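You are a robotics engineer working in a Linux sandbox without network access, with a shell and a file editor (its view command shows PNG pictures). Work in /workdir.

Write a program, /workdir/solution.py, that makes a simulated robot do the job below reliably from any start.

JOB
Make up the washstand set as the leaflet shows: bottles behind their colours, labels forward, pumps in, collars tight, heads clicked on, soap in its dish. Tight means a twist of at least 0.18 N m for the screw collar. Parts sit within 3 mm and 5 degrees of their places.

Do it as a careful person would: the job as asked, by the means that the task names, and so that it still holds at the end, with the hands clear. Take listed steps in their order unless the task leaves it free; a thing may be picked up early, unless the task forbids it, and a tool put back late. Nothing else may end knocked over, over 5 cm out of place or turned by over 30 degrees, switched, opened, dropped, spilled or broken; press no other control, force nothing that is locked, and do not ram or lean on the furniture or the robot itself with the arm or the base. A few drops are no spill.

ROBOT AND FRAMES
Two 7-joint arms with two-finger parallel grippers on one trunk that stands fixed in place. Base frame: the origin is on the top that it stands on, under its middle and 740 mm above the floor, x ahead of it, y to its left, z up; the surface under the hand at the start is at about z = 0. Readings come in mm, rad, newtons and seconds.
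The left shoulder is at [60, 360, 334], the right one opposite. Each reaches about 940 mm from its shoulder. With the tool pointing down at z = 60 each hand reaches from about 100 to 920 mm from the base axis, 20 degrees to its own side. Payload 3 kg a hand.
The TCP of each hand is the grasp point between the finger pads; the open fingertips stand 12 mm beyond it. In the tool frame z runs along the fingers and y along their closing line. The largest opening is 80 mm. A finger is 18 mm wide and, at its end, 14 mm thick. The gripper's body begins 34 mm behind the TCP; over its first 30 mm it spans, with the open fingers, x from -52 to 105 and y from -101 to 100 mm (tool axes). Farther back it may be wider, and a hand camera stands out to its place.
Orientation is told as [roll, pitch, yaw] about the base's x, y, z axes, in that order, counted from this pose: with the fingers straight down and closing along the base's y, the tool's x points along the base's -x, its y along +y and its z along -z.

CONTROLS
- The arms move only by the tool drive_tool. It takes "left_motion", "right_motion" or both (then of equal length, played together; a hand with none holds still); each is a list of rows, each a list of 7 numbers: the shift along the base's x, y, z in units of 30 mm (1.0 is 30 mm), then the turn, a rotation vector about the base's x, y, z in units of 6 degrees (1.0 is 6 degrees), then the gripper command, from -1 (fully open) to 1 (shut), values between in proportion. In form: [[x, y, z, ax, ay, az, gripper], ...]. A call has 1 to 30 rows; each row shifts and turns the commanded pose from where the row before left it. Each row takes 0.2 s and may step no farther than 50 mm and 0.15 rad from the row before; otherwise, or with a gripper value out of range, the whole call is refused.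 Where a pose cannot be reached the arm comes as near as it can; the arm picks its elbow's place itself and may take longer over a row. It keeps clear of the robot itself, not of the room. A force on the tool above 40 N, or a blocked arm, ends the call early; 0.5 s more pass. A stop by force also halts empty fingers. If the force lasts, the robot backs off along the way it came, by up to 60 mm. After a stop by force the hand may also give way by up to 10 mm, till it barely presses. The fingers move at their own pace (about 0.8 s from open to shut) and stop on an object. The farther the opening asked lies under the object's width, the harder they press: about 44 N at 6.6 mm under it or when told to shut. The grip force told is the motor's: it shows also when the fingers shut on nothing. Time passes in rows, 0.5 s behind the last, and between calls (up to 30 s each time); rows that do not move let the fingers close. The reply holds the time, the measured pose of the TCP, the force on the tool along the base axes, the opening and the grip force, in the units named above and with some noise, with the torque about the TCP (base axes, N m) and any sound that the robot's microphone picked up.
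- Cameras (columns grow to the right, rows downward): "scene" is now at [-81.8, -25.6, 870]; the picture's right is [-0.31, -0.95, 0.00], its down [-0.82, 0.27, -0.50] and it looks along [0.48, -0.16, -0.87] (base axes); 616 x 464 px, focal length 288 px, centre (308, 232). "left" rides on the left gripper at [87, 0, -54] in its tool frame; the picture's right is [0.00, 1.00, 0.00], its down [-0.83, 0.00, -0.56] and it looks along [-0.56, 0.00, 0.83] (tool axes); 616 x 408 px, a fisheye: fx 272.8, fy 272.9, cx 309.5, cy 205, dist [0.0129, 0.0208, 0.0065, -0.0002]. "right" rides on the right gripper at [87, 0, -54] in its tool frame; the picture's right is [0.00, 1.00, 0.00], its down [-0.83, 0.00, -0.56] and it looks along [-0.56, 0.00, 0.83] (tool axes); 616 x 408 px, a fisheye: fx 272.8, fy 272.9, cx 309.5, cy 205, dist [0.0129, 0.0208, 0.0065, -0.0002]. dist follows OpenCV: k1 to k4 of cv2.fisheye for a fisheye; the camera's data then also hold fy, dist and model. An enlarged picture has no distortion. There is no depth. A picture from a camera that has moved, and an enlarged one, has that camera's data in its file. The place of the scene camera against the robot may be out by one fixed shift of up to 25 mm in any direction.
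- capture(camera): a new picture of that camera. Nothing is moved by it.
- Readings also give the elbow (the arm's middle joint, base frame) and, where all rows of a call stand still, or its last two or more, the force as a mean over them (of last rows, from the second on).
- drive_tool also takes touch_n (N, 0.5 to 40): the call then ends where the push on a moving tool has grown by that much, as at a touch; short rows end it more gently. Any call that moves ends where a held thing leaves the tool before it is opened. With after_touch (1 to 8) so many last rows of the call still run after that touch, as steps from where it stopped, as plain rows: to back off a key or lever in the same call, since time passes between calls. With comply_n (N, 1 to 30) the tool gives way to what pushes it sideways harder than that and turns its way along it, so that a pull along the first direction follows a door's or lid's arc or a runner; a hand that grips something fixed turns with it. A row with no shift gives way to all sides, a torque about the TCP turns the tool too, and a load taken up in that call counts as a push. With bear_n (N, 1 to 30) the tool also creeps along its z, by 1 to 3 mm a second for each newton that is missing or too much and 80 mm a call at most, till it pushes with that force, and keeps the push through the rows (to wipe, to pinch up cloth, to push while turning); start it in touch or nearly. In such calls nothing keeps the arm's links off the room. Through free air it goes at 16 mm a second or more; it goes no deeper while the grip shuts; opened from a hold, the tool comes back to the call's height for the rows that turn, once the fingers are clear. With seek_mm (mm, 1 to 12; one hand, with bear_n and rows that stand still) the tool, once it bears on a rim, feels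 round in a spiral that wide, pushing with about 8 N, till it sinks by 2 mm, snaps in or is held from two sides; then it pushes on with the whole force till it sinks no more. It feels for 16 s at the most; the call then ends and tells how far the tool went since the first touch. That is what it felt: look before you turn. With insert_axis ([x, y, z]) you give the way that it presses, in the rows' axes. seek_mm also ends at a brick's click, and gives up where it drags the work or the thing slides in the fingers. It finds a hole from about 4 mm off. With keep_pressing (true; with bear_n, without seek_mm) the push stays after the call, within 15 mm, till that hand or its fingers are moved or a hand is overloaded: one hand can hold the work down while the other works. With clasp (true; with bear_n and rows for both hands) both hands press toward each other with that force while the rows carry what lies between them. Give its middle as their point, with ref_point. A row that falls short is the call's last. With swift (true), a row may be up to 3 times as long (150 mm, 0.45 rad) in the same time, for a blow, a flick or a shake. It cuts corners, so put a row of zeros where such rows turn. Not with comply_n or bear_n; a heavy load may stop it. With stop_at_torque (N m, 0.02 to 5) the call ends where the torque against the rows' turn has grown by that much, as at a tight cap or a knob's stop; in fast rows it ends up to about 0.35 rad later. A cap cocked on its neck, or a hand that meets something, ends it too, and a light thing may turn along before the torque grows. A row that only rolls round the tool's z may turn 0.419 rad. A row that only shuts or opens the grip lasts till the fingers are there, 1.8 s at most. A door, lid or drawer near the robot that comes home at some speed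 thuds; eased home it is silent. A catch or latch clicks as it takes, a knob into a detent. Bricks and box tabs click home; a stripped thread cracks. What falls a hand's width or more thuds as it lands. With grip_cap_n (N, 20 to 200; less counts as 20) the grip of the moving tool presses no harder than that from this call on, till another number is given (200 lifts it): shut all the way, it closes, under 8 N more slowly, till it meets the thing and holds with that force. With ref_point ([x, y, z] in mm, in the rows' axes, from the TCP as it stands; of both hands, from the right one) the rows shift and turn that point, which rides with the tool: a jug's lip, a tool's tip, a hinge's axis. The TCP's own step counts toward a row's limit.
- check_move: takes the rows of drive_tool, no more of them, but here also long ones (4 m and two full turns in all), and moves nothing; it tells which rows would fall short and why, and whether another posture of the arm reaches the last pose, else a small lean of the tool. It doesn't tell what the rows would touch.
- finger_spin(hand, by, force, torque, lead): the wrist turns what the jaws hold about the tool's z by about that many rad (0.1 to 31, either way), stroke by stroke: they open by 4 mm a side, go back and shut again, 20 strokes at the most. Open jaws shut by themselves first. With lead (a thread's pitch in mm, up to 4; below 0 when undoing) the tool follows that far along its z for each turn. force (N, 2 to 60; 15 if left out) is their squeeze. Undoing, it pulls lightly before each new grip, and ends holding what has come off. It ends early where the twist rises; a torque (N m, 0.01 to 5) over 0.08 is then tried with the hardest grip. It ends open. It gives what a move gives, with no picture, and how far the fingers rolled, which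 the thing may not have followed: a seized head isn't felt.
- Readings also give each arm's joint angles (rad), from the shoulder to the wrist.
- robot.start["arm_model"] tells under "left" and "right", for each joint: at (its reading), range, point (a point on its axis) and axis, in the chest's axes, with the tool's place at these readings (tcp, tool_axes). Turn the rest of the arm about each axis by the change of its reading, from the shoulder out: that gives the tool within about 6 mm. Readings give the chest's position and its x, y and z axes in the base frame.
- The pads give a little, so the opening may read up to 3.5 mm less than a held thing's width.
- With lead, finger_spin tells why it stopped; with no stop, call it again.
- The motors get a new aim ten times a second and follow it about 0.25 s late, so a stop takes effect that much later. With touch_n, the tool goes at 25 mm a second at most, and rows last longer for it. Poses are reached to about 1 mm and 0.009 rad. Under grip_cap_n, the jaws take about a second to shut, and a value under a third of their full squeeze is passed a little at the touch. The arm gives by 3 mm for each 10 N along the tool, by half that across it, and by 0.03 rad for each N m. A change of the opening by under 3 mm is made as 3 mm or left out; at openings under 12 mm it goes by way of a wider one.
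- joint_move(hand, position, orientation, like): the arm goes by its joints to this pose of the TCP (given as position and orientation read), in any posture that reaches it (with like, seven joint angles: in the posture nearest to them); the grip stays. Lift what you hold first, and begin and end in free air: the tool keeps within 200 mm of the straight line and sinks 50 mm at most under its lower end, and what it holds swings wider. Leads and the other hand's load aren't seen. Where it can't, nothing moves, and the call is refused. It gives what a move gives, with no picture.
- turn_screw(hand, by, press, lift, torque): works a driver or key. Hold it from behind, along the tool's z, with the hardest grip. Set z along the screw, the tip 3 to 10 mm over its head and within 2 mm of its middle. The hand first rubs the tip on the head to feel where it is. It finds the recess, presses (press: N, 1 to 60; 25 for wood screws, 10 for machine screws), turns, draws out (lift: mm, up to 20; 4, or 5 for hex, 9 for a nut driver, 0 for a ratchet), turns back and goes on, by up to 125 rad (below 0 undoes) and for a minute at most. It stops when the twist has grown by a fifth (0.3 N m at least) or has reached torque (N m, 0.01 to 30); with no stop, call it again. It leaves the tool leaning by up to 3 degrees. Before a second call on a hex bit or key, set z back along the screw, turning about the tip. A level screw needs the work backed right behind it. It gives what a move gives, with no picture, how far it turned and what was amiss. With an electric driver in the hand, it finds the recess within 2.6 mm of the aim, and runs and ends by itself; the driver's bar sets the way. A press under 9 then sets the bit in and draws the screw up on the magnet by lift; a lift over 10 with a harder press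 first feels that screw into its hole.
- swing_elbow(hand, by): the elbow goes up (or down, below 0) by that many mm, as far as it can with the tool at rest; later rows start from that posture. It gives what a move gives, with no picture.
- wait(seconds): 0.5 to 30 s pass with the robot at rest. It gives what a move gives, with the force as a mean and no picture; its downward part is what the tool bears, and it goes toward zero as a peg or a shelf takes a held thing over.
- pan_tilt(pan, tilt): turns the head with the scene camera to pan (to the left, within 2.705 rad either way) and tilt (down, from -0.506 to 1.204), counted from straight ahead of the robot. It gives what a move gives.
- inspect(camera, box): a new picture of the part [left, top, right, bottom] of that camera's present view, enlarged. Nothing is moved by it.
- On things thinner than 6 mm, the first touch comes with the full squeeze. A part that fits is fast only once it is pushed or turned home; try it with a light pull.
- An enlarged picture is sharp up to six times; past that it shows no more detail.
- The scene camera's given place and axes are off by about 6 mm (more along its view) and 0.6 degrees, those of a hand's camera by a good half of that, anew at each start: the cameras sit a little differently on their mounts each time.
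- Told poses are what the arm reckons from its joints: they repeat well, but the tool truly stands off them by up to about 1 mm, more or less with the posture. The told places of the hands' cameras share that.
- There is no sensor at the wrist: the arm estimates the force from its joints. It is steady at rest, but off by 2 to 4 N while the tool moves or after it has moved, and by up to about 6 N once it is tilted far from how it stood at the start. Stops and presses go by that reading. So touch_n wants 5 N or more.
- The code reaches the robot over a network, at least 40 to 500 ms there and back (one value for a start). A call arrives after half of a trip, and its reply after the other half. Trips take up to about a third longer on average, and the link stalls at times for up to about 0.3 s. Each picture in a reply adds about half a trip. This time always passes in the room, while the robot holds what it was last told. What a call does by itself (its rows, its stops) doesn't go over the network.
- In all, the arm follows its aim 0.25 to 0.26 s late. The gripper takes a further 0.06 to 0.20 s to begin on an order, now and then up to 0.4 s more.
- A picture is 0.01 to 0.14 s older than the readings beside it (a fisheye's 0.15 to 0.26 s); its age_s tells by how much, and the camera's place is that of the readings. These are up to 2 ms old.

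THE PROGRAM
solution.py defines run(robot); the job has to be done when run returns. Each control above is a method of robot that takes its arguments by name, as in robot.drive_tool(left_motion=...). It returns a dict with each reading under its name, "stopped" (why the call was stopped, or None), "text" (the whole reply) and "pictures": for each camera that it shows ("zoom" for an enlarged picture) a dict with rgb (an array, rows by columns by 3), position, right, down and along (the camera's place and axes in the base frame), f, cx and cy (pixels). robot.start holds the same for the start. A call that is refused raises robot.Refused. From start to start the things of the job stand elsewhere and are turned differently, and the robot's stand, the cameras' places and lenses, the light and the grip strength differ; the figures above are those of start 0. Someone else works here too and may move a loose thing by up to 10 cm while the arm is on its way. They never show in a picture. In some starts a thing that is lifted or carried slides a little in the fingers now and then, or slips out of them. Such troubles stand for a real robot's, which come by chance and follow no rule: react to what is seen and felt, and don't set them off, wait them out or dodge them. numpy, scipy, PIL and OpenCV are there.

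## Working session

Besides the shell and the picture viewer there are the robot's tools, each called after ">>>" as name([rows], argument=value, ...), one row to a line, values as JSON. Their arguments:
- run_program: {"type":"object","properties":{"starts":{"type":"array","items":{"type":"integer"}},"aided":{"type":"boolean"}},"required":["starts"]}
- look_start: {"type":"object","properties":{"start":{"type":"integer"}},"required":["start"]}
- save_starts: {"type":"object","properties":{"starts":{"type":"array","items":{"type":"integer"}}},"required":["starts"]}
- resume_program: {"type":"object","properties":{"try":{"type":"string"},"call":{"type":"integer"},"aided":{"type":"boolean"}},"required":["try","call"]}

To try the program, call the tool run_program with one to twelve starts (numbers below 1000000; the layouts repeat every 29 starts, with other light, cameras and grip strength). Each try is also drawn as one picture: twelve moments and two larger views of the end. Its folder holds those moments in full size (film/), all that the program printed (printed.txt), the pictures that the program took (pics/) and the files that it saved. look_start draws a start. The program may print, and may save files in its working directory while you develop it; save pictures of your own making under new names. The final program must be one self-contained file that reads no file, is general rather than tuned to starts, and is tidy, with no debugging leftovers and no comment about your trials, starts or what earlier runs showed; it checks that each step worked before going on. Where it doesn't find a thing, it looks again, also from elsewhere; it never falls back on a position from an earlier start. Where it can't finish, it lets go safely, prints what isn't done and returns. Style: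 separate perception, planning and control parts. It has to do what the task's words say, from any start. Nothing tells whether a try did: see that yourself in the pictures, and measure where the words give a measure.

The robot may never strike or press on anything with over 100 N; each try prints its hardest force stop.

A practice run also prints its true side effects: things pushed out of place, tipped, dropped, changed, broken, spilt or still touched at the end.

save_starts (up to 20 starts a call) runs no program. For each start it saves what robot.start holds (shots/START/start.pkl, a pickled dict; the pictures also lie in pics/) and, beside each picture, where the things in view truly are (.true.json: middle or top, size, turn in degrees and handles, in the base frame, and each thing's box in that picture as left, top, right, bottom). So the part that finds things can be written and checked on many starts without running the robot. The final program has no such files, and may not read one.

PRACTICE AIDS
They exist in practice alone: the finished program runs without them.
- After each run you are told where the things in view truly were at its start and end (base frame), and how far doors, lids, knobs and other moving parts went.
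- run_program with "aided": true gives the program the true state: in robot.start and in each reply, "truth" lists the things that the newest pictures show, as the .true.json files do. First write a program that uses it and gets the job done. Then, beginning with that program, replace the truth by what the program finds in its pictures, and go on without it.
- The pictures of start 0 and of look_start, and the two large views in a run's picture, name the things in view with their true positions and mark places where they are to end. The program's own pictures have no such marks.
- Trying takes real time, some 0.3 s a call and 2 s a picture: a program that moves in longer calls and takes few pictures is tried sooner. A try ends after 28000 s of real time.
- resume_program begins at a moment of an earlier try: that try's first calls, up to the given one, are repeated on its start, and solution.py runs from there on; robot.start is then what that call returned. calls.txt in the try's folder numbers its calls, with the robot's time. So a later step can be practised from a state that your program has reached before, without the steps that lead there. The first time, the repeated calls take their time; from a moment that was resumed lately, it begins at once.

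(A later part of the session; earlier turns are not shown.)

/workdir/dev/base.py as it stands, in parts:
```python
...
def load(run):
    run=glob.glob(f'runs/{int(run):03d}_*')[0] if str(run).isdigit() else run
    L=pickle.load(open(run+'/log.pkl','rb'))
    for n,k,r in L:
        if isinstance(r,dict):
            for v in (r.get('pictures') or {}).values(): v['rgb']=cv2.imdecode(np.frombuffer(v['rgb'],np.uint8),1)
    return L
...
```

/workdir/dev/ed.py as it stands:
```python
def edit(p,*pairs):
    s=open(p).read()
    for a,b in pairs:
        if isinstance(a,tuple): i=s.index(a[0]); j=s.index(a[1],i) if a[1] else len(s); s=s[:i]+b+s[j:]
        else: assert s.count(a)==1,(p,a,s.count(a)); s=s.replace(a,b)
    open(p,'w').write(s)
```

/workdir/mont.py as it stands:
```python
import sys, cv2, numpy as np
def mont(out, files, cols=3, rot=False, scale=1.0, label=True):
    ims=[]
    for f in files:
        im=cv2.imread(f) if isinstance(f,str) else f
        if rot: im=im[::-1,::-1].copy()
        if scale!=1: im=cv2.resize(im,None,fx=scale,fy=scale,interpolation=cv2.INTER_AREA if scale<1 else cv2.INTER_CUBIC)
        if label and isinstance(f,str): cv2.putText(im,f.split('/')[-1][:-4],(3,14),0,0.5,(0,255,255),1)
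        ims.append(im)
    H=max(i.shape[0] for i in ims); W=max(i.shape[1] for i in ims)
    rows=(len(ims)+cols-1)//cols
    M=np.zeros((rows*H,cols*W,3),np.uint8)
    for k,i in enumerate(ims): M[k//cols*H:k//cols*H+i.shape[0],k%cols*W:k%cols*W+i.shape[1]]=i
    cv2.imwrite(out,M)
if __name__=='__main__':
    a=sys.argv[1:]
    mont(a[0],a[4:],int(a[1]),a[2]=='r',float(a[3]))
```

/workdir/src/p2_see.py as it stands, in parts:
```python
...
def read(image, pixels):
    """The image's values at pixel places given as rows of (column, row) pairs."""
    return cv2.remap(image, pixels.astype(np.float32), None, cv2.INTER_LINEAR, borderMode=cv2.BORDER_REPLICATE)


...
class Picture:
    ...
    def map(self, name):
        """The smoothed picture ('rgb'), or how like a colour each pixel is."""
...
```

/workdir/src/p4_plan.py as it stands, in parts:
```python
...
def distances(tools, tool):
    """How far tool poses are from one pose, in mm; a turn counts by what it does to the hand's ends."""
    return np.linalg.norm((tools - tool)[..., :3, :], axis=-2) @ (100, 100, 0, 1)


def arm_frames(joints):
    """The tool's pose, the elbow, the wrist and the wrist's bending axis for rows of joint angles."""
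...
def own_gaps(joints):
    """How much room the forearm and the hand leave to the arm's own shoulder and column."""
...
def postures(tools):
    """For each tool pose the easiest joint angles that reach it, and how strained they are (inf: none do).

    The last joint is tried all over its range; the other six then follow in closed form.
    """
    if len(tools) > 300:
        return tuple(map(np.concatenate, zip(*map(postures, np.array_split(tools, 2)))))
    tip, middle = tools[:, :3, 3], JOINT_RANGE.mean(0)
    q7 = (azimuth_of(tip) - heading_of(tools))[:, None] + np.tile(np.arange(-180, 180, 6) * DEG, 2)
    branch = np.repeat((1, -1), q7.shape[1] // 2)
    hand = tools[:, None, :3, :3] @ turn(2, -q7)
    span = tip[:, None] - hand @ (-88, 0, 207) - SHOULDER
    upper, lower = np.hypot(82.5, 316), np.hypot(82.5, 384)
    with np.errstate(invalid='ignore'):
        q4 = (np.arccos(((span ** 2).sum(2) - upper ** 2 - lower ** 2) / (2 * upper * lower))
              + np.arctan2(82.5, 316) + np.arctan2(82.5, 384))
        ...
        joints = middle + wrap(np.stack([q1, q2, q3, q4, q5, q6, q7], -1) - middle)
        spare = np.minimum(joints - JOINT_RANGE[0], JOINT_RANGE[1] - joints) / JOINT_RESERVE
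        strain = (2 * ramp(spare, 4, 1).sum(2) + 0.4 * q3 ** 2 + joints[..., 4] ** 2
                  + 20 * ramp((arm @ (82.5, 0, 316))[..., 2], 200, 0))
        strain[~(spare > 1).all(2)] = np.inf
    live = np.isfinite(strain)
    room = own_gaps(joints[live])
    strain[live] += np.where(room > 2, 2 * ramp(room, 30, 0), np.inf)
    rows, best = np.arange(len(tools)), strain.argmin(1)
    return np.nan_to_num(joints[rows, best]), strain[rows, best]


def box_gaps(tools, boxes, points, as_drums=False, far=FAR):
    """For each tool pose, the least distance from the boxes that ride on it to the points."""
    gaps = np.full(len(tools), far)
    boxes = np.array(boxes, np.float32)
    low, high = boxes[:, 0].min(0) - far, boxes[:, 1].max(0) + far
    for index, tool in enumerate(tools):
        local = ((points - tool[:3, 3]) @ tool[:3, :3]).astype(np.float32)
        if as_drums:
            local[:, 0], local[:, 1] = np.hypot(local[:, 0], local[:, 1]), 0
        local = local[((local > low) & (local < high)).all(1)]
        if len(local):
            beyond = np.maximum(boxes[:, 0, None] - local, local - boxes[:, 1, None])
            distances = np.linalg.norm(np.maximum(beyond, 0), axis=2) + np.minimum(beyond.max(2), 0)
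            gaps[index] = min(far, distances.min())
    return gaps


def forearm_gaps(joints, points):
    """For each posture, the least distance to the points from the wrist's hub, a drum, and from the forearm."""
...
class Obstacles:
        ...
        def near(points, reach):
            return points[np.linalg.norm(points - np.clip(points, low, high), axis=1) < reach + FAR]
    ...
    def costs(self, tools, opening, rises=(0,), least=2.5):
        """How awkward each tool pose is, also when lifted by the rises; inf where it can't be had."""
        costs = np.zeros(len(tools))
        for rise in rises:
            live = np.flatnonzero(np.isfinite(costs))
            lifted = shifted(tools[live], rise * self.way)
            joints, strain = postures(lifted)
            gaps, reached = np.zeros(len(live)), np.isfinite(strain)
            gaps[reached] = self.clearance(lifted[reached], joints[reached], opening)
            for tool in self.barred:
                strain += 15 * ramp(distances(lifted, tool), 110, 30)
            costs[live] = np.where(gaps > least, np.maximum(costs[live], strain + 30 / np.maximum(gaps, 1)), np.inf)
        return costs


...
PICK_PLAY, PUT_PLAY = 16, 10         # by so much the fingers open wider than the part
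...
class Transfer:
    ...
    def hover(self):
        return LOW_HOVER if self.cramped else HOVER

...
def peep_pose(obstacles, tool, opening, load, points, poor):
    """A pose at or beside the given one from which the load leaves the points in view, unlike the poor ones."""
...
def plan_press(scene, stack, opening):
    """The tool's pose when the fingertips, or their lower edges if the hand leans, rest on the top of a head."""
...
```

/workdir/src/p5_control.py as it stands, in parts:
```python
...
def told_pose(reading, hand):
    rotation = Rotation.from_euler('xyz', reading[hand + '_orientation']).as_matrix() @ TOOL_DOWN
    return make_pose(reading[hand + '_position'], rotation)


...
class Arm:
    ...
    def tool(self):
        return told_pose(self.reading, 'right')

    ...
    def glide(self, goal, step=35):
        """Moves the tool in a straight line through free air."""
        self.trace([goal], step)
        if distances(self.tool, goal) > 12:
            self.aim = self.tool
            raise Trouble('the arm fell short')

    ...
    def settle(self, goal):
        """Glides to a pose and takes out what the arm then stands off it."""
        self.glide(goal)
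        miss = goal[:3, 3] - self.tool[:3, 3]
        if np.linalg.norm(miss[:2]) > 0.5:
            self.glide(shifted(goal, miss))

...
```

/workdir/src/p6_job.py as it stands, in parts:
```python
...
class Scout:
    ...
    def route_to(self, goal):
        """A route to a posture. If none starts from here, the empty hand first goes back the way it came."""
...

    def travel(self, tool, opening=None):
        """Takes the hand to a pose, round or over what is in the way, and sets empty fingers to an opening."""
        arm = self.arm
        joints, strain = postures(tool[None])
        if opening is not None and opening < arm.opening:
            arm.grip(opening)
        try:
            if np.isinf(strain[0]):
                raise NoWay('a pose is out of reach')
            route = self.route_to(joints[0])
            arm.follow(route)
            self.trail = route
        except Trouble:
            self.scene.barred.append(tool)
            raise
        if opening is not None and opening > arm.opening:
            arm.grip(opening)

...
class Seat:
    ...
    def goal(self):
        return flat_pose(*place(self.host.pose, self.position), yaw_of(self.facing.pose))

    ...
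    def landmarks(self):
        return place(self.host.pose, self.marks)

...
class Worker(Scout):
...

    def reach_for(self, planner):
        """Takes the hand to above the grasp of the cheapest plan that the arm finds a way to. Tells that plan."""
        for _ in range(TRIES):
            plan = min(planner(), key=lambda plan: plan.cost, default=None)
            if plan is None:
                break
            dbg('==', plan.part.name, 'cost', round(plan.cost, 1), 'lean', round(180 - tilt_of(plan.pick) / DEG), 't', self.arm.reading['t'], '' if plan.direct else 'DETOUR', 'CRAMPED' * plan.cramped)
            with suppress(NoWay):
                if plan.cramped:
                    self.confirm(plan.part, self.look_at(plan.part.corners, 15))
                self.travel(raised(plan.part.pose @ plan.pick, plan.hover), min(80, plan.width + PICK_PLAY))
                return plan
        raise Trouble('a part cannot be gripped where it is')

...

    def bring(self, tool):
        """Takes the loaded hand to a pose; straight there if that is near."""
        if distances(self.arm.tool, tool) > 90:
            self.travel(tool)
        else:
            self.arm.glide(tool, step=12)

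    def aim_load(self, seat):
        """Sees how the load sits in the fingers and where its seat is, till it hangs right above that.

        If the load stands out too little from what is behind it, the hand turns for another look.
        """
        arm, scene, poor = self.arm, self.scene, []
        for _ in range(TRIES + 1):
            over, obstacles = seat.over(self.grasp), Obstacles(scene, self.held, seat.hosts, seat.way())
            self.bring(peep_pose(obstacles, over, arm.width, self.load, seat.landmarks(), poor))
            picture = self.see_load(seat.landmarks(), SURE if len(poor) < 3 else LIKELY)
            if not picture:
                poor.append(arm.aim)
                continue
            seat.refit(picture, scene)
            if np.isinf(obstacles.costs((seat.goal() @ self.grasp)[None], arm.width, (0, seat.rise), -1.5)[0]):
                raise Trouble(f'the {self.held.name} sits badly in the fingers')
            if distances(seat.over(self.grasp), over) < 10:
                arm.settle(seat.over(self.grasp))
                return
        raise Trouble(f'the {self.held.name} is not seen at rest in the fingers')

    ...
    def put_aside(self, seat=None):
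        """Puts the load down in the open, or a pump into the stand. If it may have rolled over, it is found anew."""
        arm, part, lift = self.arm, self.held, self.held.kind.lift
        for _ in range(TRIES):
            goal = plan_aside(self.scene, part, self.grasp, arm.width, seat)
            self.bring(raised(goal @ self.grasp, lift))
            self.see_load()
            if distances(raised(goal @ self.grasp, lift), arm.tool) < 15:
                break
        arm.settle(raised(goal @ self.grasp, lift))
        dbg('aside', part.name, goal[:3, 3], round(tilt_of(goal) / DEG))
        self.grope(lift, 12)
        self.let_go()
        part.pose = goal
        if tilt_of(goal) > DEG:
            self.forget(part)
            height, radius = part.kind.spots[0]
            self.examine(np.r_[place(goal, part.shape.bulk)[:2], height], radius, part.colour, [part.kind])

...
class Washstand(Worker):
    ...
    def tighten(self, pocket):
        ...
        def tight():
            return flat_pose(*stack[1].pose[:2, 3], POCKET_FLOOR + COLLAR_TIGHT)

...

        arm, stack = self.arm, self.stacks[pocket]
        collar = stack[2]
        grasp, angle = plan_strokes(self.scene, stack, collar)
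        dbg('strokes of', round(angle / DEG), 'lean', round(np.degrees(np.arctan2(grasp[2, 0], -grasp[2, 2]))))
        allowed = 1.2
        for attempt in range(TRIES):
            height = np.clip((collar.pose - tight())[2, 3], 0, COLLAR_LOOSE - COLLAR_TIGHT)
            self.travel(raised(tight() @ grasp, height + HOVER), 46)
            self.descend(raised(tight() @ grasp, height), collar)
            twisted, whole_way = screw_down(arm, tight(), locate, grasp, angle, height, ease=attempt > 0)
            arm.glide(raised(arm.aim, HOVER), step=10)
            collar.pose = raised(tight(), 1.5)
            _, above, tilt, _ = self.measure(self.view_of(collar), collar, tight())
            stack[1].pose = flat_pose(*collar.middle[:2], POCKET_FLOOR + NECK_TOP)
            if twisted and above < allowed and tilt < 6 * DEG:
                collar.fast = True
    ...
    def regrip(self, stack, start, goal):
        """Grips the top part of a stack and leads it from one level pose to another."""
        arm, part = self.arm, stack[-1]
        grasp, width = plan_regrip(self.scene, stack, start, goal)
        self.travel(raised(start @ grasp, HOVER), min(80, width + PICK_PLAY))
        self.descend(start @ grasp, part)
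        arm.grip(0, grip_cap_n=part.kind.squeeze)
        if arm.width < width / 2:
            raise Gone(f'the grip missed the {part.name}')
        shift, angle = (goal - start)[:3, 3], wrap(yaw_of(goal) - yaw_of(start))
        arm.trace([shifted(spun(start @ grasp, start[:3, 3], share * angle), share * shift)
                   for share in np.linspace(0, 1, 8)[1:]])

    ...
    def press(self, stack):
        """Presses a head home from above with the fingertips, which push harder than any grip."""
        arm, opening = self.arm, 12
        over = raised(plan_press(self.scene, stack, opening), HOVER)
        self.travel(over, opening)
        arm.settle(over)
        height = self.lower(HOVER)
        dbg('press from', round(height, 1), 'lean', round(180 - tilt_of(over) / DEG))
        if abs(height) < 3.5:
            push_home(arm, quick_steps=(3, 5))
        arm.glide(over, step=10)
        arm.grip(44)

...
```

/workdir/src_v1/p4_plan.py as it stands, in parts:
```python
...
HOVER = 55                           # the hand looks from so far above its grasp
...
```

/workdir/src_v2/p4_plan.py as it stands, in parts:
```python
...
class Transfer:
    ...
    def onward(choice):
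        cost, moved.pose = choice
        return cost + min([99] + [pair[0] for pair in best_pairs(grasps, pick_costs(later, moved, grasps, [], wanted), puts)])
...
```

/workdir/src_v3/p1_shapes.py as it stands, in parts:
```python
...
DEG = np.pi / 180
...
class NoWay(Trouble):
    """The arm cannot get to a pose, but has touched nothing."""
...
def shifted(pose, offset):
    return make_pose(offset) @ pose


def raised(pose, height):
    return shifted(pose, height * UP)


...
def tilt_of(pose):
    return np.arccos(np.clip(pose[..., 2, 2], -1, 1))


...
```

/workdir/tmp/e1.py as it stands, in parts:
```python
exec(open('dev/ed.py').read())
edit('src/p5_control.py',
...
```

```bash
cd /workdir; grep -l "leant" runs/*/dbg.txt; grep -h "leant" runs/*/dbg.txt | cut -c1-260 | head -20; ls runs/030_start44; grep -n "leant" -B8 -A6 runs/030_start44/dbg.txt | grep -v scene: | cut -c1-220 | head -60
```

```text
runs/021_start13/dbg.txt
runs/030_start44/dbg.txt
[368] drive_tool: the right forearm leant on something, up to 43 N | hardest press of base, trunk or arm so far: 41 N | stopped in row 5 (right hand): the arm was blocked (forearm on something outside); the commanded pose is now the measured one
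[396] drive_tool: the right forearm leant on something, up to 42 N | hardest press of base, trunk or arm so far: 41 N | stopped in row 5 (right hand): the arm was blocked (forearm on something outside); the commanded pose is now the measured one
[620] drive_tool: the right forearm leant on something, up to 41 N | hardest press of base, trunk or arm so far: 38 N | stopped in row 11 (right hand): the arm was blocked (forearm on something outside); the commanded pose is now the measured one
[647] drive_tool: the right forearm leant on something, up to 43 N | hardest press of base, trunk or arm so far: 41 N | stopped in row 11 (right hand): the arm was blocked (forearm on something outside); the commanded pose is now the measured one
calls.txt
dbg.txt
film
film.png
log.pkl
pics
printed.txt
solution.py
136-[597] host pump score 0.46 sharp 0.73 seen 0.2 moved [0.54 1.15 0.01] |err [-1.1  1.2  0.5] tilt 0.0/0
137-[597] host collar score 0.76 sharp 0.84 seen 0.66 moved [ 0.28  1.17 -0.02] |err [-0.3  1.2  0.2] tilt 1.4/0
138-[599] touch at 8.8
139-[606] drive_tool: heard: snap
140-[606] PUSH SNAP cmd [ -1.3   0.2 -14. ] moved [ 0.6  0.1 -7.5] F [-0.3, 0.3, 19.5] head z 160.0 tilt 0 lean 20
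141-[611] check head score 0.9 sharp 0.99 seen 1.0 shift [0.23 0.09 0.53] tilt 1.3 spin 0.3 |err [0.1 1.5 0.3] yaw 0.2 tilt 1.3/0
142-[611] == soap cost 17.4 lean 10 t 1159.6  
143-[618] take soap score 0.98 sharp 0.99 seen 1.0 moved 1.6 |err [-0.2  0.1  0.6] yaw 0.4 tilt 0.1/0
144:[620] drive_tool: the right forearm leant on something, up to 41 N | hardest press of base, trunk or arm so far: 38 N | stopped in row 11 (right hand): the arm was blocked (forearm on something outside); the commande
145-[620] TROUBLE the hand did not get down to the soap
146-[621] drive_tool: hardest press of base, trunk or arm so far: 38 N
147-[622] joint_move: hardest press of base, trunk or arm so far: 38 N
148-[623] joint_move: hardest press of base, trunk or arm so far: 38 N
149-[624] joint_move: hardest press of base, trunk or arm so far: 38 N
150-[625] joint_move: hardest press of base, trunk or arm so far: 38 N
--
161-[639] == soap cost 23.1 lean 10 t 1206.4 DETOUR 
162-[640] drive_tool: hardest press of base, trunk or arm so far: 38 N
163-[641] joint_move: hardest press of base, trunk or arm so far: 38 N
164-[642] joint_move: hardest press of base, trunk or arm so far: 38 N
165-[643] joint_move: hardest press of base, trunk or arm so far: 38 N
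166-[644] joint_move: hardest press of base, trunk or arm so far: 38 N
167-[645] take soap score 1.0 sharp 1.0 seen 1.0 moved 1.7 |err [-1.   1.3  1.3] yaw 0.4 tilt 0.1/0
168-[646] drive_tool: hardest press of base, trunk or arm so far: 38 N
169:[647] drive_tool: the right forearm leant on something, up to 43 N | hardest press of base, trunk or arm so far: 41 N | stopped in row 11 (right hand): the arm was blocked (forearm on something outside); the commande
170-[647] TROUBLE the hand did not get down to the soap
171-[648] drive_tool: hardest press of base, trunk or arm so far: 41 N
172-[649] joint_move: hardest press of base, trunk or arm so far: 41 N
173-[650] joint_move: hardest press of base, trunk or arm so far: 41 N
174-[651] joint_move: hardest press of base, trunk or arm so far: 41 N
175-[652] joint_move: hardest press of base, trunk or arm so far: 41 N
```

```bash
cd /workdir; cat dev/base.py | head -60; cat > tmp/f1.py <<'EOF'
exec(open('dev/base.py').read())
for d,calls in (('030_start44',(617,619,620,644,646,647)),('021_start13',(367,368,395,396))):
    L=load('runs/'+d)
    for i in calls:
        n,k,r=L[i]
        if 'right_position' not in r: print(i,n); continue
        q=np.array(r['right_joint angles']); T,e,w,ax=arm_frames(q[None])
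        print(d,i,n,r['right_position'],np.round(np.degrees(r['right_orientation'])),'q',q,'elbow',r['right_elbow'],'wrist',w[0].round(),'ax',ax[0].round(2),'own',own_gaps(q[None]).round(), 'F',r['right_force'])
EOF
python3 tmp/f1.py; tail -30 runs/030_start44/printed.txt | cut -c1-200
```

```text
import sys,pickle,json,glob,os,time; sys.path.insert(0,'.')
for f in sorted(glob.glob('src/p*.py'),key=lambda f:f.split('/')[1].split('_')[0]): exec(compile(open(f).read(),f,'exec'))
from mont import mont
np.set_printoptions(precision=2,suppress=True,linewidth=200)
def layout(s):
    T={}
    for c in ('scene','left','right'):
        j=json.load(open(f'shots/{s}/pics/000_{c}.true.json')); j=j if isinstance(j,list) else j.get('things',j)
        for t in j: T[(t['name'],tuple(t['centre']))]=t
    return list(T.values())
def true_pose(t):
    n=t['name']; x,y,z=t['centre']; a=t['yaw']*DEG
    if 'pump head' in n: return flat_pose(x-11.5*np.sin(a),y+11.5*np.cos(a),z-12,a)
    if 'insert' in n: return flat_pose(x,y,z+35.5,a)
    return flat_pose(x,y,t['foot_top_z'][0],a)
def true_things(ts):
    out=[]
    for t in ts:
        n=t['name']; T=true_pose(t)
        if 'caddy' in n: out.append(Thing('caddy',CADDY,T,'pale'))
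        elif 'bottle' in n: out.append(Thing(n.split()[0]+' bottle',BOTTLE,T,n.split()[0],BOTTLES))
        elif 'insert' in n: out.append(Thing('pump',INSERT,T,'pale',INSERTS))
        elif 'collar' in n: out.append(Thing('collar',COLLAR,T,'black',COLLARS))
        elif 'pump head' in n: out.append(Thing('head',HEAD,T,'black',HEADS))
        elif 'soap' in n: out.append(Thing('soap',SOAP,T,'pink',SOAPS))
        elif 'leaflet' in n: out+=[Thing('leaflet',LEAFLET,T),Thing('wall',WALL,T)]
    ins=[t for t in out if t.kind is INSERTS]
    if len(ins)==3: out.append(Thing('stand',STAND,flat_pose(*np.mean([t.pose[:2,3] for t in ins],0),0,yaw_of(ins[0].pose))))
    return out+[Thing('mast',MAST,np.eye(4)),Thing('arm foot',ARM_FOOT,flat_pose(*SHOULDER[:2])),Thing('arm foot',ARM_FOOT,flat_pose(*LEFT_SHOULDER[:2]))]
def dbg(*a): print(*a)
def load(run):
    run=glob.glob(f'runs/{int(run):03d}_*')[0] if str(run).isdigit() else run
    L=pickle.load(open(run+'/log.pkl','rb'))
    for n,k,r in L:
        if isinstance(r,dict):
            for v in (r.get('pictures') or {}).values(): v['rgb']=cv2.imdecode(np.frombuffer(v['rgb'],np.uint8),1)
    return L
def pictures_of(L,cal):
    st={}; out=[]
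    for i,(n,k,r) in enumerate(L):
        if not isinstance(r,dict): continue
        st.update(r)
        if n in('capture','inspect'):
            p=Picture(list(r['pictures'].values())[0],cal,(told_pose(st,'right'),hand_screens(st['right_grip_width']))); p.truth=r.get('truth'); p.call=i; p.st=dict(st); out.append(p)
    return out
def overlay(p,shape,pose,col=(0,0,255),im=None,blockers=()):
    im=p.rgb[...,::-1].copy() if im is None else im
    pts,_,_=outline(p,shape,pose,400); pts=pts[p.shows(pts,blockers)]
    for u,v in p.project(pts): cv2.circle(im,(int(round(u)),int(round(v))),0,col,-1)
    return im
def cal_of(d):
    import re
    L=load(d); cal=Calibration(); P=pictures_of(L,cal); cal.wood=wood_tints(P[:8])
    txt=open(d+'/dbg.txt').read() if os.path.exists(d+'/dbg.txt') else open(d+'/printed.txt').read()
    m=re.search(r'calibrated \S+ \[(.*?)\] \[(.*?)\]',txt); cal.mount=make_pose(np.array(m[1].split(),float),from_rotation_vector(np.array(m[2].split(),float)*DEG))
    return L,P,txt
def calls_of(txt,word):
    import re
    return [int(x) for x in re.findall(r'\[(\d+)\] '+word,txt)]
def nearest_truth(p,key,point=None):
030_start44 617 drive_tool [99.5, -131.4, 81.0] [  0. -10. 113.] q [ 0.25  0.08  0.7   2.91 -2.28 -0.13  1.28] elbow [132.0, -286.0, 643.9] wrist [ 201. -155.  280.] ax [ 0.09 -0.98 -0.16] own [4.] F [0.3, 1.4, -1.5]
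030_start44 619 drive_tool [100.3, -132.0, 80.2] [  0. -10. 113.] q [ 0.24  0.09  0.71  2.91 -2.29 -0.12  1.28] elbow [134.0, -286.0, 643.2] wrist [ 202. -155.  279.] ax [ 0.1  -0.98 -0.16] own [4.] F [-0.8, 1.1, -1.6]
030_start44 620 drive_tool [95.1, -135.5, 46.5] [  0. -10. 113.] q [ 0.17  0.29  0.76  2.89 -2.36  0.07  1.29] elbow [197.0, -279.0, 618.9] wrist [ 197. -158.  246.] ax [ 0.11 -0.98 -0.16] own [9.] F [1.2, 1.6, -2.3]
030_start44 644 joint_move [100.2, -132.4, 79.2] [  0.  10. -67.] q [ 0.23  0.1   0.78  2.88 -2.45 -0.12 -1.65] elbow [136.1, -283.0, 642.1] wrist [ 197. -139.  282.] ax [ 0.3  -0.94 -0.18] own [1.] F [0.4, 3.3, -2.0]
030_start44 646 drive_tool [98.8, -131.0, 80.4] [  0.  10. -67.] q [ 0.26  0.1   0.75  2.88 -2.44 -0.12 -1.65] elbow [133.2, -283.1, 642.9] wrist [ 196. -138.  283.] ax [ 0.3  -0.94 -0.18] own [3.] F [1.6, 1.9, -1.8]
030_start44 647 drive_tool [99.6, -123.8, 43.8] [  0.  10. -67.] q [ 0.29  0.3   0.67  2.85 -2.41  0.05 -1.76] elbow [193.2, -266.1, 617.1] wrist [ 198. -140.  245.] ax [ 0.2  -0.96 -0.18] own [24.] F [-1.5, 1.6, -1.8]
021_start13 367 drive_tool [179.0, -463.8, 74.0] [ 0. 41.  0.] q [ 1.42  0.74 -1.37  2.99  0.72  1.01 -0.9 ] elbow [173.9, -149.1, 555.1] wrist [ 274. -395.  266.] ax [ 0.59  0.62 -0.51] own [7.] F [0.7, 0.6, -1.2]
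021_start13 368 drive_tool [179.0, -464.8, 70.6] [ 0. 41. -0.] q [ 1.39  0.73 -1.35  2.99  0.73  0.99 -0.9 ] elbow [180.0, -153.2, 556.0] wrist [ 273. -396.  263.] ax [ 0.59  0.62 -0.51] own [6.] F [0.8, -0.7, 0.0]
021_start13 395 drive_tool [179.1, -464.3, 73.8] [-0. 41. -0.] q [ 1.42  0.75 -1.37  2.99  0.73  1.01 -0.9 ] elbow [173.9, -147.9, 554.2] wrist [ 274. -395.  266.] ax [ 0.6   0.62 -0.51] own [6.] F [1.7, -0.3, 0.0]
021_start13 396 drive_tool [179.5, -464.9, 70.1] [ 0. 41. -0.] q [ 1.39  0.74 -1.35  2.99  0.73  0.99 -0.9 ] elbow [180.2, -152.1, 555.9] wrist [ 273. -397.  263.] ax [ 0.6   0.62 -0.51] own [7.] F [1.8, -0.3, 0.3]
Mishap: the hand did not get down to the soap.
Mishap: the hand did not get down to the soap.
The washstand set is made up.
calls 732 pictures 95 cpu 87
```

View /workdir/runs/030_start44/film.png

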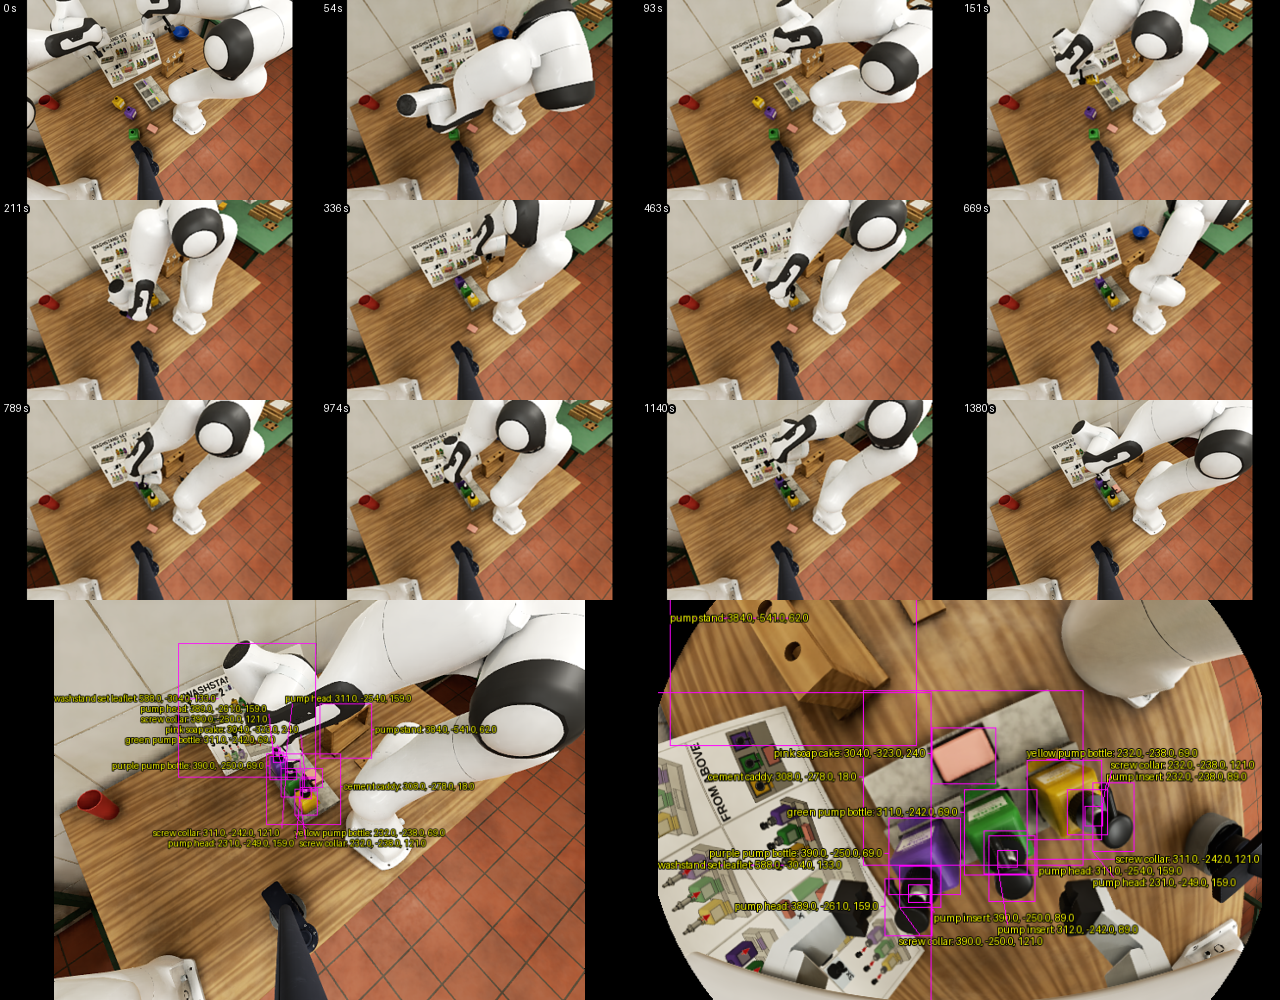

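```bash
cd /workdir; cat > tmp/f2.py <<'EOF'
exec(open('dev/base.py').read())
L=load('runs/030_start44')
top=np.array([[231,-238,170.7]])
for i,j in ((619,620),(646,647)):
    r=L[i][2]; T=told_pose(r,'right')
    for dz in (0,-20,-35,-55):
        q,s=postures(raised(T,dz)[None]); _,e,w,ax=arm_frames(q)
        print(dz,q[0],s,'elbow',e[0].round(),'wrist',w[0].round(),'ax',ax[0].round(2),'gap',forearm_gaps(q,top),'own',own_gaps(q))
    for c in (i,j):
        q=np.array([L[c][2]['right_joint angles']]); print('real',c,L[c][2]['right_position'],q[0],forearm_gaps(q,top))
EOF
python3 tmp/f2.py
```

```text
0 [ 0.21  0.08  0.73  2.92 -2.23 -0.12  1.21] [7.05] elbow [ 134. -288.  644.] wrist [ 202. -161.  278.] ax [ 0.03 -0.99 -0.16] gap [42.56] own [2.27]
-20 [ 1.31  0.06  0.35  2.94  2.15  0.04 -2.45] [4.67] elbow [  58. -259.  644.] wrist [  38. -124.  276.] ax [0.47 0.87 0.11] gap [60.] own [36.16]
-35 [ 1.82  0.14 -0.17  2.91  2.25  0.1  -2.56] [5.08] elbow [  43. -237.  636.] wrist [  42. -116.  262.] ax [0.56 0.82 0.09] gap [60.] own [42.46]
-55 [ 2.13  0.25 -0.45  2.89  2.29  0.21 -2.56] [5.33] elbow [  11. -213.  621.] wrist [  42. -116.  242.] ax [0.56 0.82 0.09] gap [60.] own [37.96]
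real 619 [100.3, -132.0, 80.2] [ 0.24  0.09  0.71  2.91 -2.29 -0.12  1.28] [40.45]
real 620 [95.1, -135.5, 46.5] [ 0.17  0.29  0.76  2.89 -2.36  0.07  1.29] [10.31]
0 [ 0.23  0.1   0.76  2.88 -2.4  -0.12 -1.71] [7.82] elbow [ 134. -284.  643.] wrist [ 198. -143.  282.] ax [ 0.24 -0.95 -0.18] gap [37.31] own [2.28]
-20 [1.57 0.06 0.1  2.94 2.16 0.05 0.7 ] [4.66] elbow [  51. -260.  645.] wrist [  35. -125.  276.] ax [0.47 0.88 0.11] gap [60.] own [49.86]
-35 [ 1.93  0.14 -0.27  2.91  2.26  0.11  0.59] [5.13] elbow [  37. -238.  636.] wrist [  40. -117.  262.] ax [0.56 0.82 0.1 ] gap [60.] own [39.83]
-55 [ 2.18  0.26 -0.5   2.89  2.3   0.22  0.59] [5.38] elbow [   6. -214.  621.] wrist [  40. -117.  242.] ax [0.56 0.82 0.1 ] gap [60.] own [34.8]
real 646 [98.8, -131.0, 80.4] [ 0.26  0.1   0.75  2.88 -2.44 -0.12 -1.65] [37.09]
real 647 [99.6, -123.8, 43.8] [ 0.29  0.3   0.67  2.85 -2.41  0.05 -1.76] [1.8]
```

```bash
cd /workdir; cat dev/stub.py; cat dev/par.sh; grep -n "postures(" src/*.py | cut -c1-150
```

```text
"""the job's planning on true layouts, with no pictures and no physics"""
exec(open('dev/base.py').read())
import traceback
V=os.environ.get('V'); notes=[]
def dbg(*a):
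    if V: print(*a)
    if a[0] in('aside','TROUBLE'): notes.append(' '.join(map(str,a if a[0]!='aside' else (a[0],a[1],a[3]))))
    if a[0]=='==' and a[3]>14: notes.append(f'{a[1]} c{a[3]:.0f} l{a[5]} {a[8][:1]}{a[9][:1]}')
dbg_scene=dbg_stroke=dbg_push=lambda *a:None
vs_truth=lambda *a:''
class View:
    def __init__(s,arm): s.eye=place(arm.tool,CAMERA_IN_TOOL[:3,3])
class FakeArm(Arm):
    def __init__(s): s.q=postures(survey_poses(0)[3][None])[0][0]; s.T=s.aim=arm_frames(s.q[None])[0][0]; s.opening=s.w=80; s.reading={'t':0,'text':'snap','right_grip_force':0}; s.next_width=32; s.snaps=0
    tool=property(lambda s:s.T); joints=property(lambda s:s.q); width=property(lambda s:s.w)
    def trace(s,poses,step=35,**o):
        q,st=postures(poses[-1][None])
        if np.isinf(st[0]): notes.append(f'unreach {traceback.extract_stack()[-3].name} {poses[-1][:3,3].round()}')
        else: s.q=q[0]
        s.T=s.aim=poses[-1]; return True
    def grip(s,o,**k): s.opening=o; s.w=o or s.next_width
    def swing(s,q): s.q=q; s.T=s.aim=arm_frames(q[None])[0][0]
    def zoom(s,*a): return View(s)
def fit_pose(pics,shape,col,pose,*a,**k): return Fit(pose,1,1,1)
def fit_resting(p,part,*a): return Fit(part.pose,1,1,1)
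def fit_held(p,part,*a): return Fit(part.pose,1,1,1)
def screw_down(*a,**k): return True,True
def push_home(arm): arm.snaps+=1
def label_signs(pics,b,bl):
    out=np.full(4,np.nan)
    for side in range(4):
        pts,n=side_patch(b,side)
        for p in pics:
            if unit(p.eye-pts.mean(0))@n>0.22 and blocked(p.eye,pts,bl).mean()<0.45: out[side]=float(abs(wrap(yaw_of(b.pose)+side*np.pi/2-b.turned))<0.3) if not b.seated else float(side==0)
    return out
_search=search_route
def search_route(*a):
    t0=time.time(); r=_search(*a); notes.append(f'rrt{"" if r else " FAIL"} {time.time()-t0:.0f}s'); return r
_out=way_out
def way_out(*a):
    t0=time.time(); r=_out(*a); notes.append(f'out{len(r)}/{time.time()-t0:.0f}s'); return r
class Stub(Washstand):
    def __init__(s,k):
        s.arm=FakeArm(); s.scene=Scene(); s.scene.things=true_things(layout(k%29)); s.scene.foot=s.scene.things[-2]; s.held=s.grasp=None; s.sweeps=0; s.stacks={p:[] for p in(0,1,2,'dish')}
        s.scene.add('left hand',PARKED_HAND,make_pose((330,135,700)))
        T={t.name:t for t in s.scene.things}; s.caddy,s.scene.stand=T['caddy'],T['stand']; rng=np.random.default_rng(k); s.colours=[str(c) for c in rng.permutation(BOTTLE_COLOURS)]
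        th=s.scene.things; hull=cv2.convexHull(np.array([t.pose[:2,3] for t in th if t.colour or t.name=='leaflet'],np.float32)); P=TABLE[::4,::4].reshape(-1,2); d=cKDTree(Obstacles(s.scene).all[:,:2]).query(P)[0]
        s.scene.bare=np.array([p for p in P[d>40] if cv2.pointPolygonTest(hull,tuple(map(float,p)),False)>0]); s.first=True; s.rng=rng
        if os.environ.get('FALL'):
            for kind in (BOTTLES,INSERTS,COLLARS,HEADS,SOAPS):
                if kind.name not in os.environ['FALL']: continue
                part=s.scene.loose(kind)[0]; down=np.array(kind.downs[-1 if kind is INSERTS else rng.integers(1,len(kind.downs))],float)
                pts=Obstacles(s.scene,part).all; d=cKDTree(pts[pts[:,2]<300,:2]).query(s.scene.bare)[0]; ok=s.scene.bare[d>=min(d.max(),part.shape.radius+8)]; spot=ok[rng.integers(len(ok))]
                P=flat_pose(0,0,0,rng.uniform(0,6.28))@kind.shape.resting(unit(down)); part.pose=shifted(P,np.r_[spot-place(P,kind.shape.middle)[:2],0]); notes.append(f'[{part.name} t{tilt_of(part.pose)/DEG:.0f} r{radius_of(part.middle):.0f}]')
    def forget(s,*parts): s.last=parts and parts[0]; super().forget(*parts)
    def look_into(s,*a): return None
    def examine(s,spot,radius,colour,kinds):
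        p=s.last; kind=p.kind; down=-p.pose[2,:3]
        to=min([unit(np.array(d,float)) for d in kind.downs]+[unit(down*(1,1,0))]*(kind in(COLLARS,INSERTS,BOTTLES)),key=lambda d:-d@down)
        R=Rotation.align_vectors([-UP],[p.pose[:3,:3]@to])[0].as_matrix(); m=p.middle; P=make_pose(m,R)@shifted(p.pose,-m); q=s.scene.add_part(kind,colour,P); q.pose=raised(P,-q.floor); q.turned=yaw_of(q.pose)
    def survey(s):
        if not s.first: return
        s.first=False
        for b in s.scene.loose(BOTTLES):
            if not b.upright: b.front_known=False; b.turned=0; continue
            b.turned=yaw_of(b.pose); b.pose=b.pose@flat_pose(0,0,0,s.rng.integers(4)*np.pi/2); pics=[s.look_at(b.corners,35)]; s.find_label(b,pics)
            if not b.front_known or len(pics)>3: notes.append(f'label {b.name} {b.front_known} {len(pics)}')
    def take(s,plan):
        s.arm.next_width=plan.width; p0=plan.part.pose; super().take(plan)
    def put_aside(s,seat=None):
        part=s.held; y=yaw_of(part.pose); super().put_aside(seat)
        if part.kind is BOTTLES: part.turned+=yaw_of(part.pose)-s.y0
    def fetch(s,kind,colour,seat):
        s.y0=yaw_of((s.scene.loose(kind,colour)+[s.caddy])[0].pose); return super().fetch(kind,colour,seat)
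    def lower(s,rise,way=UP): s.arm.trace([shifted(s.arm.aim,-rise*way)]); return 0
    def look_at_sides(s,bottles,sides):
        try: return super().look_at_sides(bottles,sides)
        except Trouble:
            if len(bottles)==3: notes.append('no front view')
            raise
    def measure(s,p,part,goal): part.pose=goal; return 0,0,0,0
MISHAPS=4
_print=print
for k in map(int,sys.argv[1:]):
    t0=time.time(); notes.clear(); print=lambda *a,**k:(_print(*a) if V else notes.append('UNDONE') if 'Not done' in a[0] else None)
    w=Stub(k); w.make_up(); print=_print; print(k,f'{time.time()-t0:.0f}s',len(w.scene.bare),'; '.join(n for n in notes if not (os.environ.get('FALL') and n[:3] in('out','rrt') and 'FAIL' not in n)),flush=True)
#!/bin/bash
# par.sh script [args split in two halves]
export OMP_NUM_THREADS=1 OPENBLAS_NUM_THREADS=1; f=$1; shift; a=("$@"); [ ${#a[@]} -eq 0 ] && a=($(seq 0 19)); n=$(( (${#a[@]}+1)/2 ))
python3 $f "${a[@]:0:n}" > tmp/o1 2>&1 & python3 $f "${a[@]:n}" > tmp/o2 2>&1; wait; cat tmp/o1 tmp/o2
src/p4_plan.py:55:def postures(tools):
src/p4_plan.py:163:            joints, strain = postures(lifted)
src/p4_plan.py:254:            joints, strain = postures(overs)
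src/p4_plan.py:264:    easy, strain = postures(np.array([
src/p4_plan.py:378:        costs += 0.5 * np.linalg.norm(postures(tools)[0] - joints, axis=1) + 20 * ramp(tools[:, 0, 3], 100, 0)
src/p4_plan.py:556:    joints, strain = postures(tools)
src/p4_plan.py:572:    wrists = postures(tight @ grasps.poses)[0][:, 6]
src/p6_job.py:42:        joints, strain = postures(tool[None])
```

```bash
cd /workdir; (dev/par.sh dev/stub.py > tmp/stub_before.txt 2>&1 || true); cat > tmp/e2.py <<'EOF'
exec(open('dev/ed.py').read())
edit('src/p4_plan.py',
(("def postures(tools):","    tip, middle = tools"),'''def postures(tools, near=None):
    """For each tool pose the easiest joint angles that reach it, and how strained they are (inf: none do).

    The last joint is tried all over its range; the other six then follow in closed form. If near gives joint
    angles for each pose, only such postures count as a short straight move of the tool leads to from those.
    """
    if len(tools) > 300:
        halves = [postures(tools[half], near if near is None else near[half]) for half in (np.s_[:300], np.s_[300:])]
        return tuple(map(np.concatenate, zip(*halves)))
'''),
("""    rows, best = np.arange(len(tools)), strain.argmin(1)
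""","""    away = 0 if near is None else np.nan_to_num(np.linalg.norm(joints - near[:, None], axis=2))
    strain[away > 1.5] = np.inf
    rows, best = np.arange(len(tools)), (strain + 6 * away ** 2).argmin(1)
"""),
("""        costs = np.zeros(len(tools))
        for rise in rises:
            live = np.flatnonzero(np.isfinite(costs))
            lifted = shifted(tools[live], rise * self.way)
            joints, strain = postures(lifted)
""","""        costs, below = np.zeros(len(tools)), np.zeros((len(tools), 7))
        for rise in sorted(rises):
            live = np.flatnonzero(np.isfinite(costs))
            lifted = shifted(tools[live], rise * self.way)
            joints, strain = postures(lifted, below[live] if rise else None)
            below[live] = joints
"""))
edit('src/p6_job.py',
('''    def travel(self, tool, opening=None):
        """Takes the hand to a pose, round or over what is in the way, and sets empty fingers to an opening."""
        arm = self.arm
        joints, strain = postures(tool[None])
''','''    def travel(self, tool, opening=None, onward=None):
        """Takes the hand to a pose, round or over what is in the way, and sets empty fingers to an opening.

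        If the hand is to go straight on to another pose, the arm takes the posture that suits that one.
        """
        arm = self.arm
        joints, strain = posture_before(tool, onward)
'''),
("""            if np.isinf(strain[0]):
                raise NoWay('a pose is out of reach')
            route = self.route_to(joints[0])
""","""            if np.isinf(strain):
                raise NoWay('a pose is out of reach')
            route = self.route_to(joints)
"""),
("""                self.travel(raised(plan.part.pose @ plan.pick, plan.hover), min(80, plan.width + PICK_PLAY))
""","""                self.hover(plan.part.pose @ plan.pick, min(80, plan.width + PICK_PLAY), plan.hover)
"""),
('''    def reach_for(self, planner):''','''    def hover(self, tool, opening, height=HOVER):
        self.travel(raised(tool, height), opening, onward=tool)

    def reach_for(self, planner):'''),
('''    def bring(self, tool):
        """Takes the loaded hand to a pose; straight there if that is near."""
        if distances(self.arm.tool, tool) > 90:
            self.travel(tool)
''','''    def bring(self, tool, goal):
        """Takes the loaded hand to a pose on the load's way to a goal; straight there if that is near."""
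        if distances(self.arm.tool, tool) > 90:
            self.travel(tool, onward=goal @ self.grasp)
'''),
("self.bring(peep_pose(obstacles, over, arm.width, self.load, seat.landmarks(), poor))","self.bring(peep_pose(obstacles, over, arm.width, self.load, seat.landmarks(), poor), seat.goal())"),
("self.bring(raised(goal @ self.grasp, lift))","self.bring(raised(goal @ self.grasp, lift), goal)"),
("self.travel(raised(tight() @ grasp, height + HOVER), 46)","self.hover(raised(tight() @ grasp, height), 46)"),
("self.travel(raised(start @ grasp, HOVER), min(80, width + PICK_PLAY))","self.hover(start @ grasp, min(80, width + PICK_PLAY))"),
("""        over = raised(plan_press(self.scene, stack, opening), HOVER)
        self.travel(over, opening)
        arm.settle(over)
""","""        tool = plan_press(self.scene, stack, opening)
        self.hover(tool, opening)
        arm.settle(raised(tool, HOVER))
"""),
("round(180 - tilt_of(over) / DEG))","round(180 - tilt_of(tool) / DEG))"),
("        arm.glide(over, step=10)\n","        arm.glide(raised(tool, HOVER), step=10)\n"))
edit('src/p4_plan.py',
("def box_gaps(",'''def posture_before(tool, onward=None):
    """The posture for a tool pose, and its strain; if there is one, that which leads on to the onward pose's."""
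    choices = [postures(tool[None])]
    if onward is not None:
        later, strain = postures(onward[None])
        choices[:0] = [postures(tool[None], later)] * int(np.isfinite(strain[0]))
    joints, strain = next((choice for choice in choices if np.isfinite(choice[1][0])), choices[-1])
    return joints[0], strain[0]


def box_gaps('''))
EOF
python3 tmp/e2.py; sed -i 's/def push_home(arm): arm.snaps+=1/def push_home(arm,**k): arm.snaps+=1/; s/q,st=postures(poses\[-1\]\[None\])/q,st=postures(poses[-1][None],s.q[None])/' dev/stub.py; cat tmp/stub_before.txt | cut -c1-260
cat > tmp/f3.py <<'EOF'
exec(open('dev/base.py').read())
E=[]
for d in sorted(glob.glob('runs/030_*')):
    L=pickle.load(open(d+'/log.pkl','rb')); q0=None
    for i,(n,k,r) in enumerate(L):
        if not isinstance(r,dict) or 'right_joint angles' not in r: continue
        q=np.array(r['right_joint angles'])
        if n=='drive_tool' and 'touch_n' in k and len(k['right_motion'])>8:
            T=arm_frames(q[None])[0]; a,sa=postures(T); b,sb=postures(T,q0[None])
            f=lambda p:np.linalg.norm(arm_frames(p)[2]+100*arm_frames(p)[3]-arm_frames(q[None])[2]-100*arm_frames(q[None])[3])
            E.append((f(a),f(b) if np.isfinite(sb[0]) else -1,np.linalg.norm(q-q0)))
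            if E[-1][0]>35 or E[-1][1]>35 or E[-1][1]<0: print(d,i,np.round(E[-1],1),sa,sb)
        q0=q
E=np.array(E); print(len(E),np.percentile(E,[50,90,99,100],axis=0))
EOF
python3 tmp/f3.py
```

```text
Traceback (most recent call last):
  File "/workdir/dev/stub.py", line 86, in <module>
    w=Stub(k); w.make_up(); print=_print; print(k,f'{time.time()-t0:.0f}s',len(w.scene.bare),'; '.join(n for n in notes if not (os.environ.get('FALL') and n[:3] in('out','rrt') and 'FAIL' not in n)),flush=True)
               ~~~~~~~~~^^
  File "src/p6_job.py", line 740, in make_up
    self.work()
    ~~~~~~~~~^^
  File "src/p6_job.py", line 713, in work
    self.install(kind, pocket)
    ~~~~~~~~~~~~^^^^^^^^^^^^^^
  File "src/p6_job.py", line 510, in install
    part = self.set_in(seat)
  File "src/p6_job.py", line 532, in set_in
    self.let_go(seat.way())
    ~~~~~~~~~~~^^^^^^^^^^^^
  File "src/p6_job.py", line 393, in let_go
    arm.grip(min(80, max(arm.width, arm.gripped) + PUT_PLAY + 1))
                                    ^^^^^^^^^^^
AttributeError: 'FakeArm' object has no attribute 'gripped'
Traceback (most recent call last):
  File "/workdir/dev/stub.py", line 86, in <module>
    w=Stub(k); w.make_up(); print=_print; print(k,f'{time.time()-t0:.0f}s',len(w.scene.bare),'; '.join(n for n in notes if not (os.environ.get('FALL') and n[:3] in('out','rrt') and 'FAIL' not in n)),flush=True)
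               ~~~~~~~~~^^
  File "src/p6_job.py", line 740, in make_up
    self.work()
    ~~~~~~~~~^^
  File "src/p6_job.py", line 713, in work
    self.install(kind, pocket)
    ~~~~~~~~~~~~^^^^^^^^^^^^^^
  File "src/p6_job.py", line 510, in install
    part = self.set_in(seat)
  File "src/p6_job.py", line 532, in set_in
    self.let_go(seat.way())
    ~~~~~~~~~~~^^^^^^^^^^^^
  File "src/p6_job.py", line 393, in let_go
    arm.grip(min(80, max(arm.width, arm.gripped) + PUT_PLAY + 1))
                                    ^^^^^^^^^^^
AttributeError: 'FakeArm' object has no attribute 'gripped'
runs/030_start32 105 [184.9   4.9   0.5] [6.87] [9.8]
runs/030_start32 428 [64.4  4.7  0.2] [0.33] [0.43]
runs/030_start32 434 [42.4  0.8  0.3] [0.41] [0.5]
runs/030_start32 580 [65.4  3.7  0.5] [0.3] [1.61]
runs/030_start36 89 [60.4  5.2  0.4] [7.1] [8.53]
runs/030_start36 142 [39.7  2.   0.4] [0.44] [0.63]
runs/030_start36 143 [57.6  2.3  0.2] [0.82] [1.13]
runs/030_start36 195 [50.5  5.   0.1] [0.88] [1.21]
runs/030_start36 201 [38.7  3.   0.4] [0.51] [1.04]
runs/030_start40 528 [69.  27.9  0.9] [0.5] [0.98]
runs/030_start42 105 [35.1  7.3  0.3] [0.] [0.5]
runs/030_start42 115 [37.6 23.7  0.8] [0.48] [0.51]
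runs/030_start42 136 [40.3 12.5  1.1] [0.15] [1.9]
runs/030_start42 338 [90.7  8.8  0.1] [0.31] [0.55]
runs/030_start42 467 [141.5   9.7   0.5] [0.4] [1.74]
runs/030_start42 560 [59.7 -1.   2. ] [3.88] [inf]
runs/030_start44 530 [116.    5.5   0.9] [0.87] [2.99]
runs/030_start44 562 [83.8  1.6  1.1] [2.03] [3.6]
runs/030_start44 572 [106.1  30.3   0.5] [2.12] [2.13]
runs/030_start44 620 [250.7   5.7   0.3] [5.14] [7.27]
runs/030_start44 647 [251.2   7.1   0.3] [4.96] [6.43]
runs/030_start44 676 [42.2  0.5  0.3] [0.26] [0.46]
runs/030_start44 715 [252.    4.4   0.7] [3.05] [3.93]
runs/030_start46 183 [68.3  0.7  0.8] [0.48] [2.26]
runs/030_start46 332 [ 3.3 45.   1.3] [3.39] [4.43]
runs/030_start46 459 [64.1 22.8  0.9] [0.39] [0.82]
runs/030_start46 487 [58.2 44.5  0.9] [0.17] [0.29]
runs/030_start47 513 [36.  -1.   0.5] [2.48] [inf]
runs/030_start48 491 [74.7  6.   0.4] [0.03] [0.64]
runs/030_start63 73 [123.7   3.1   0.4] [0.57] [0.63]
runs/030_start63 143 [ 2.5 -1.   0.1] [0.6] [inf]
runs/030_start63 165 [37.6  4.1  0.2] [0.39] [0.47]
runs/030_start63 503 [51.3  9.7  0.3] [0.07] [0.6]
runs/030_start72 72 [66.3 11.2  0.7] [0.21] [0.56]
runs/030_start72 189 [ 1.2 -1.   0.1] [0.64] [inf]
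390 [[  2.66   2.02   0.2 ]
 [ 27.88   6.32   0.44]
 [146.29  28.16   1.12]
 [251.99  44.96   1.99]]
```

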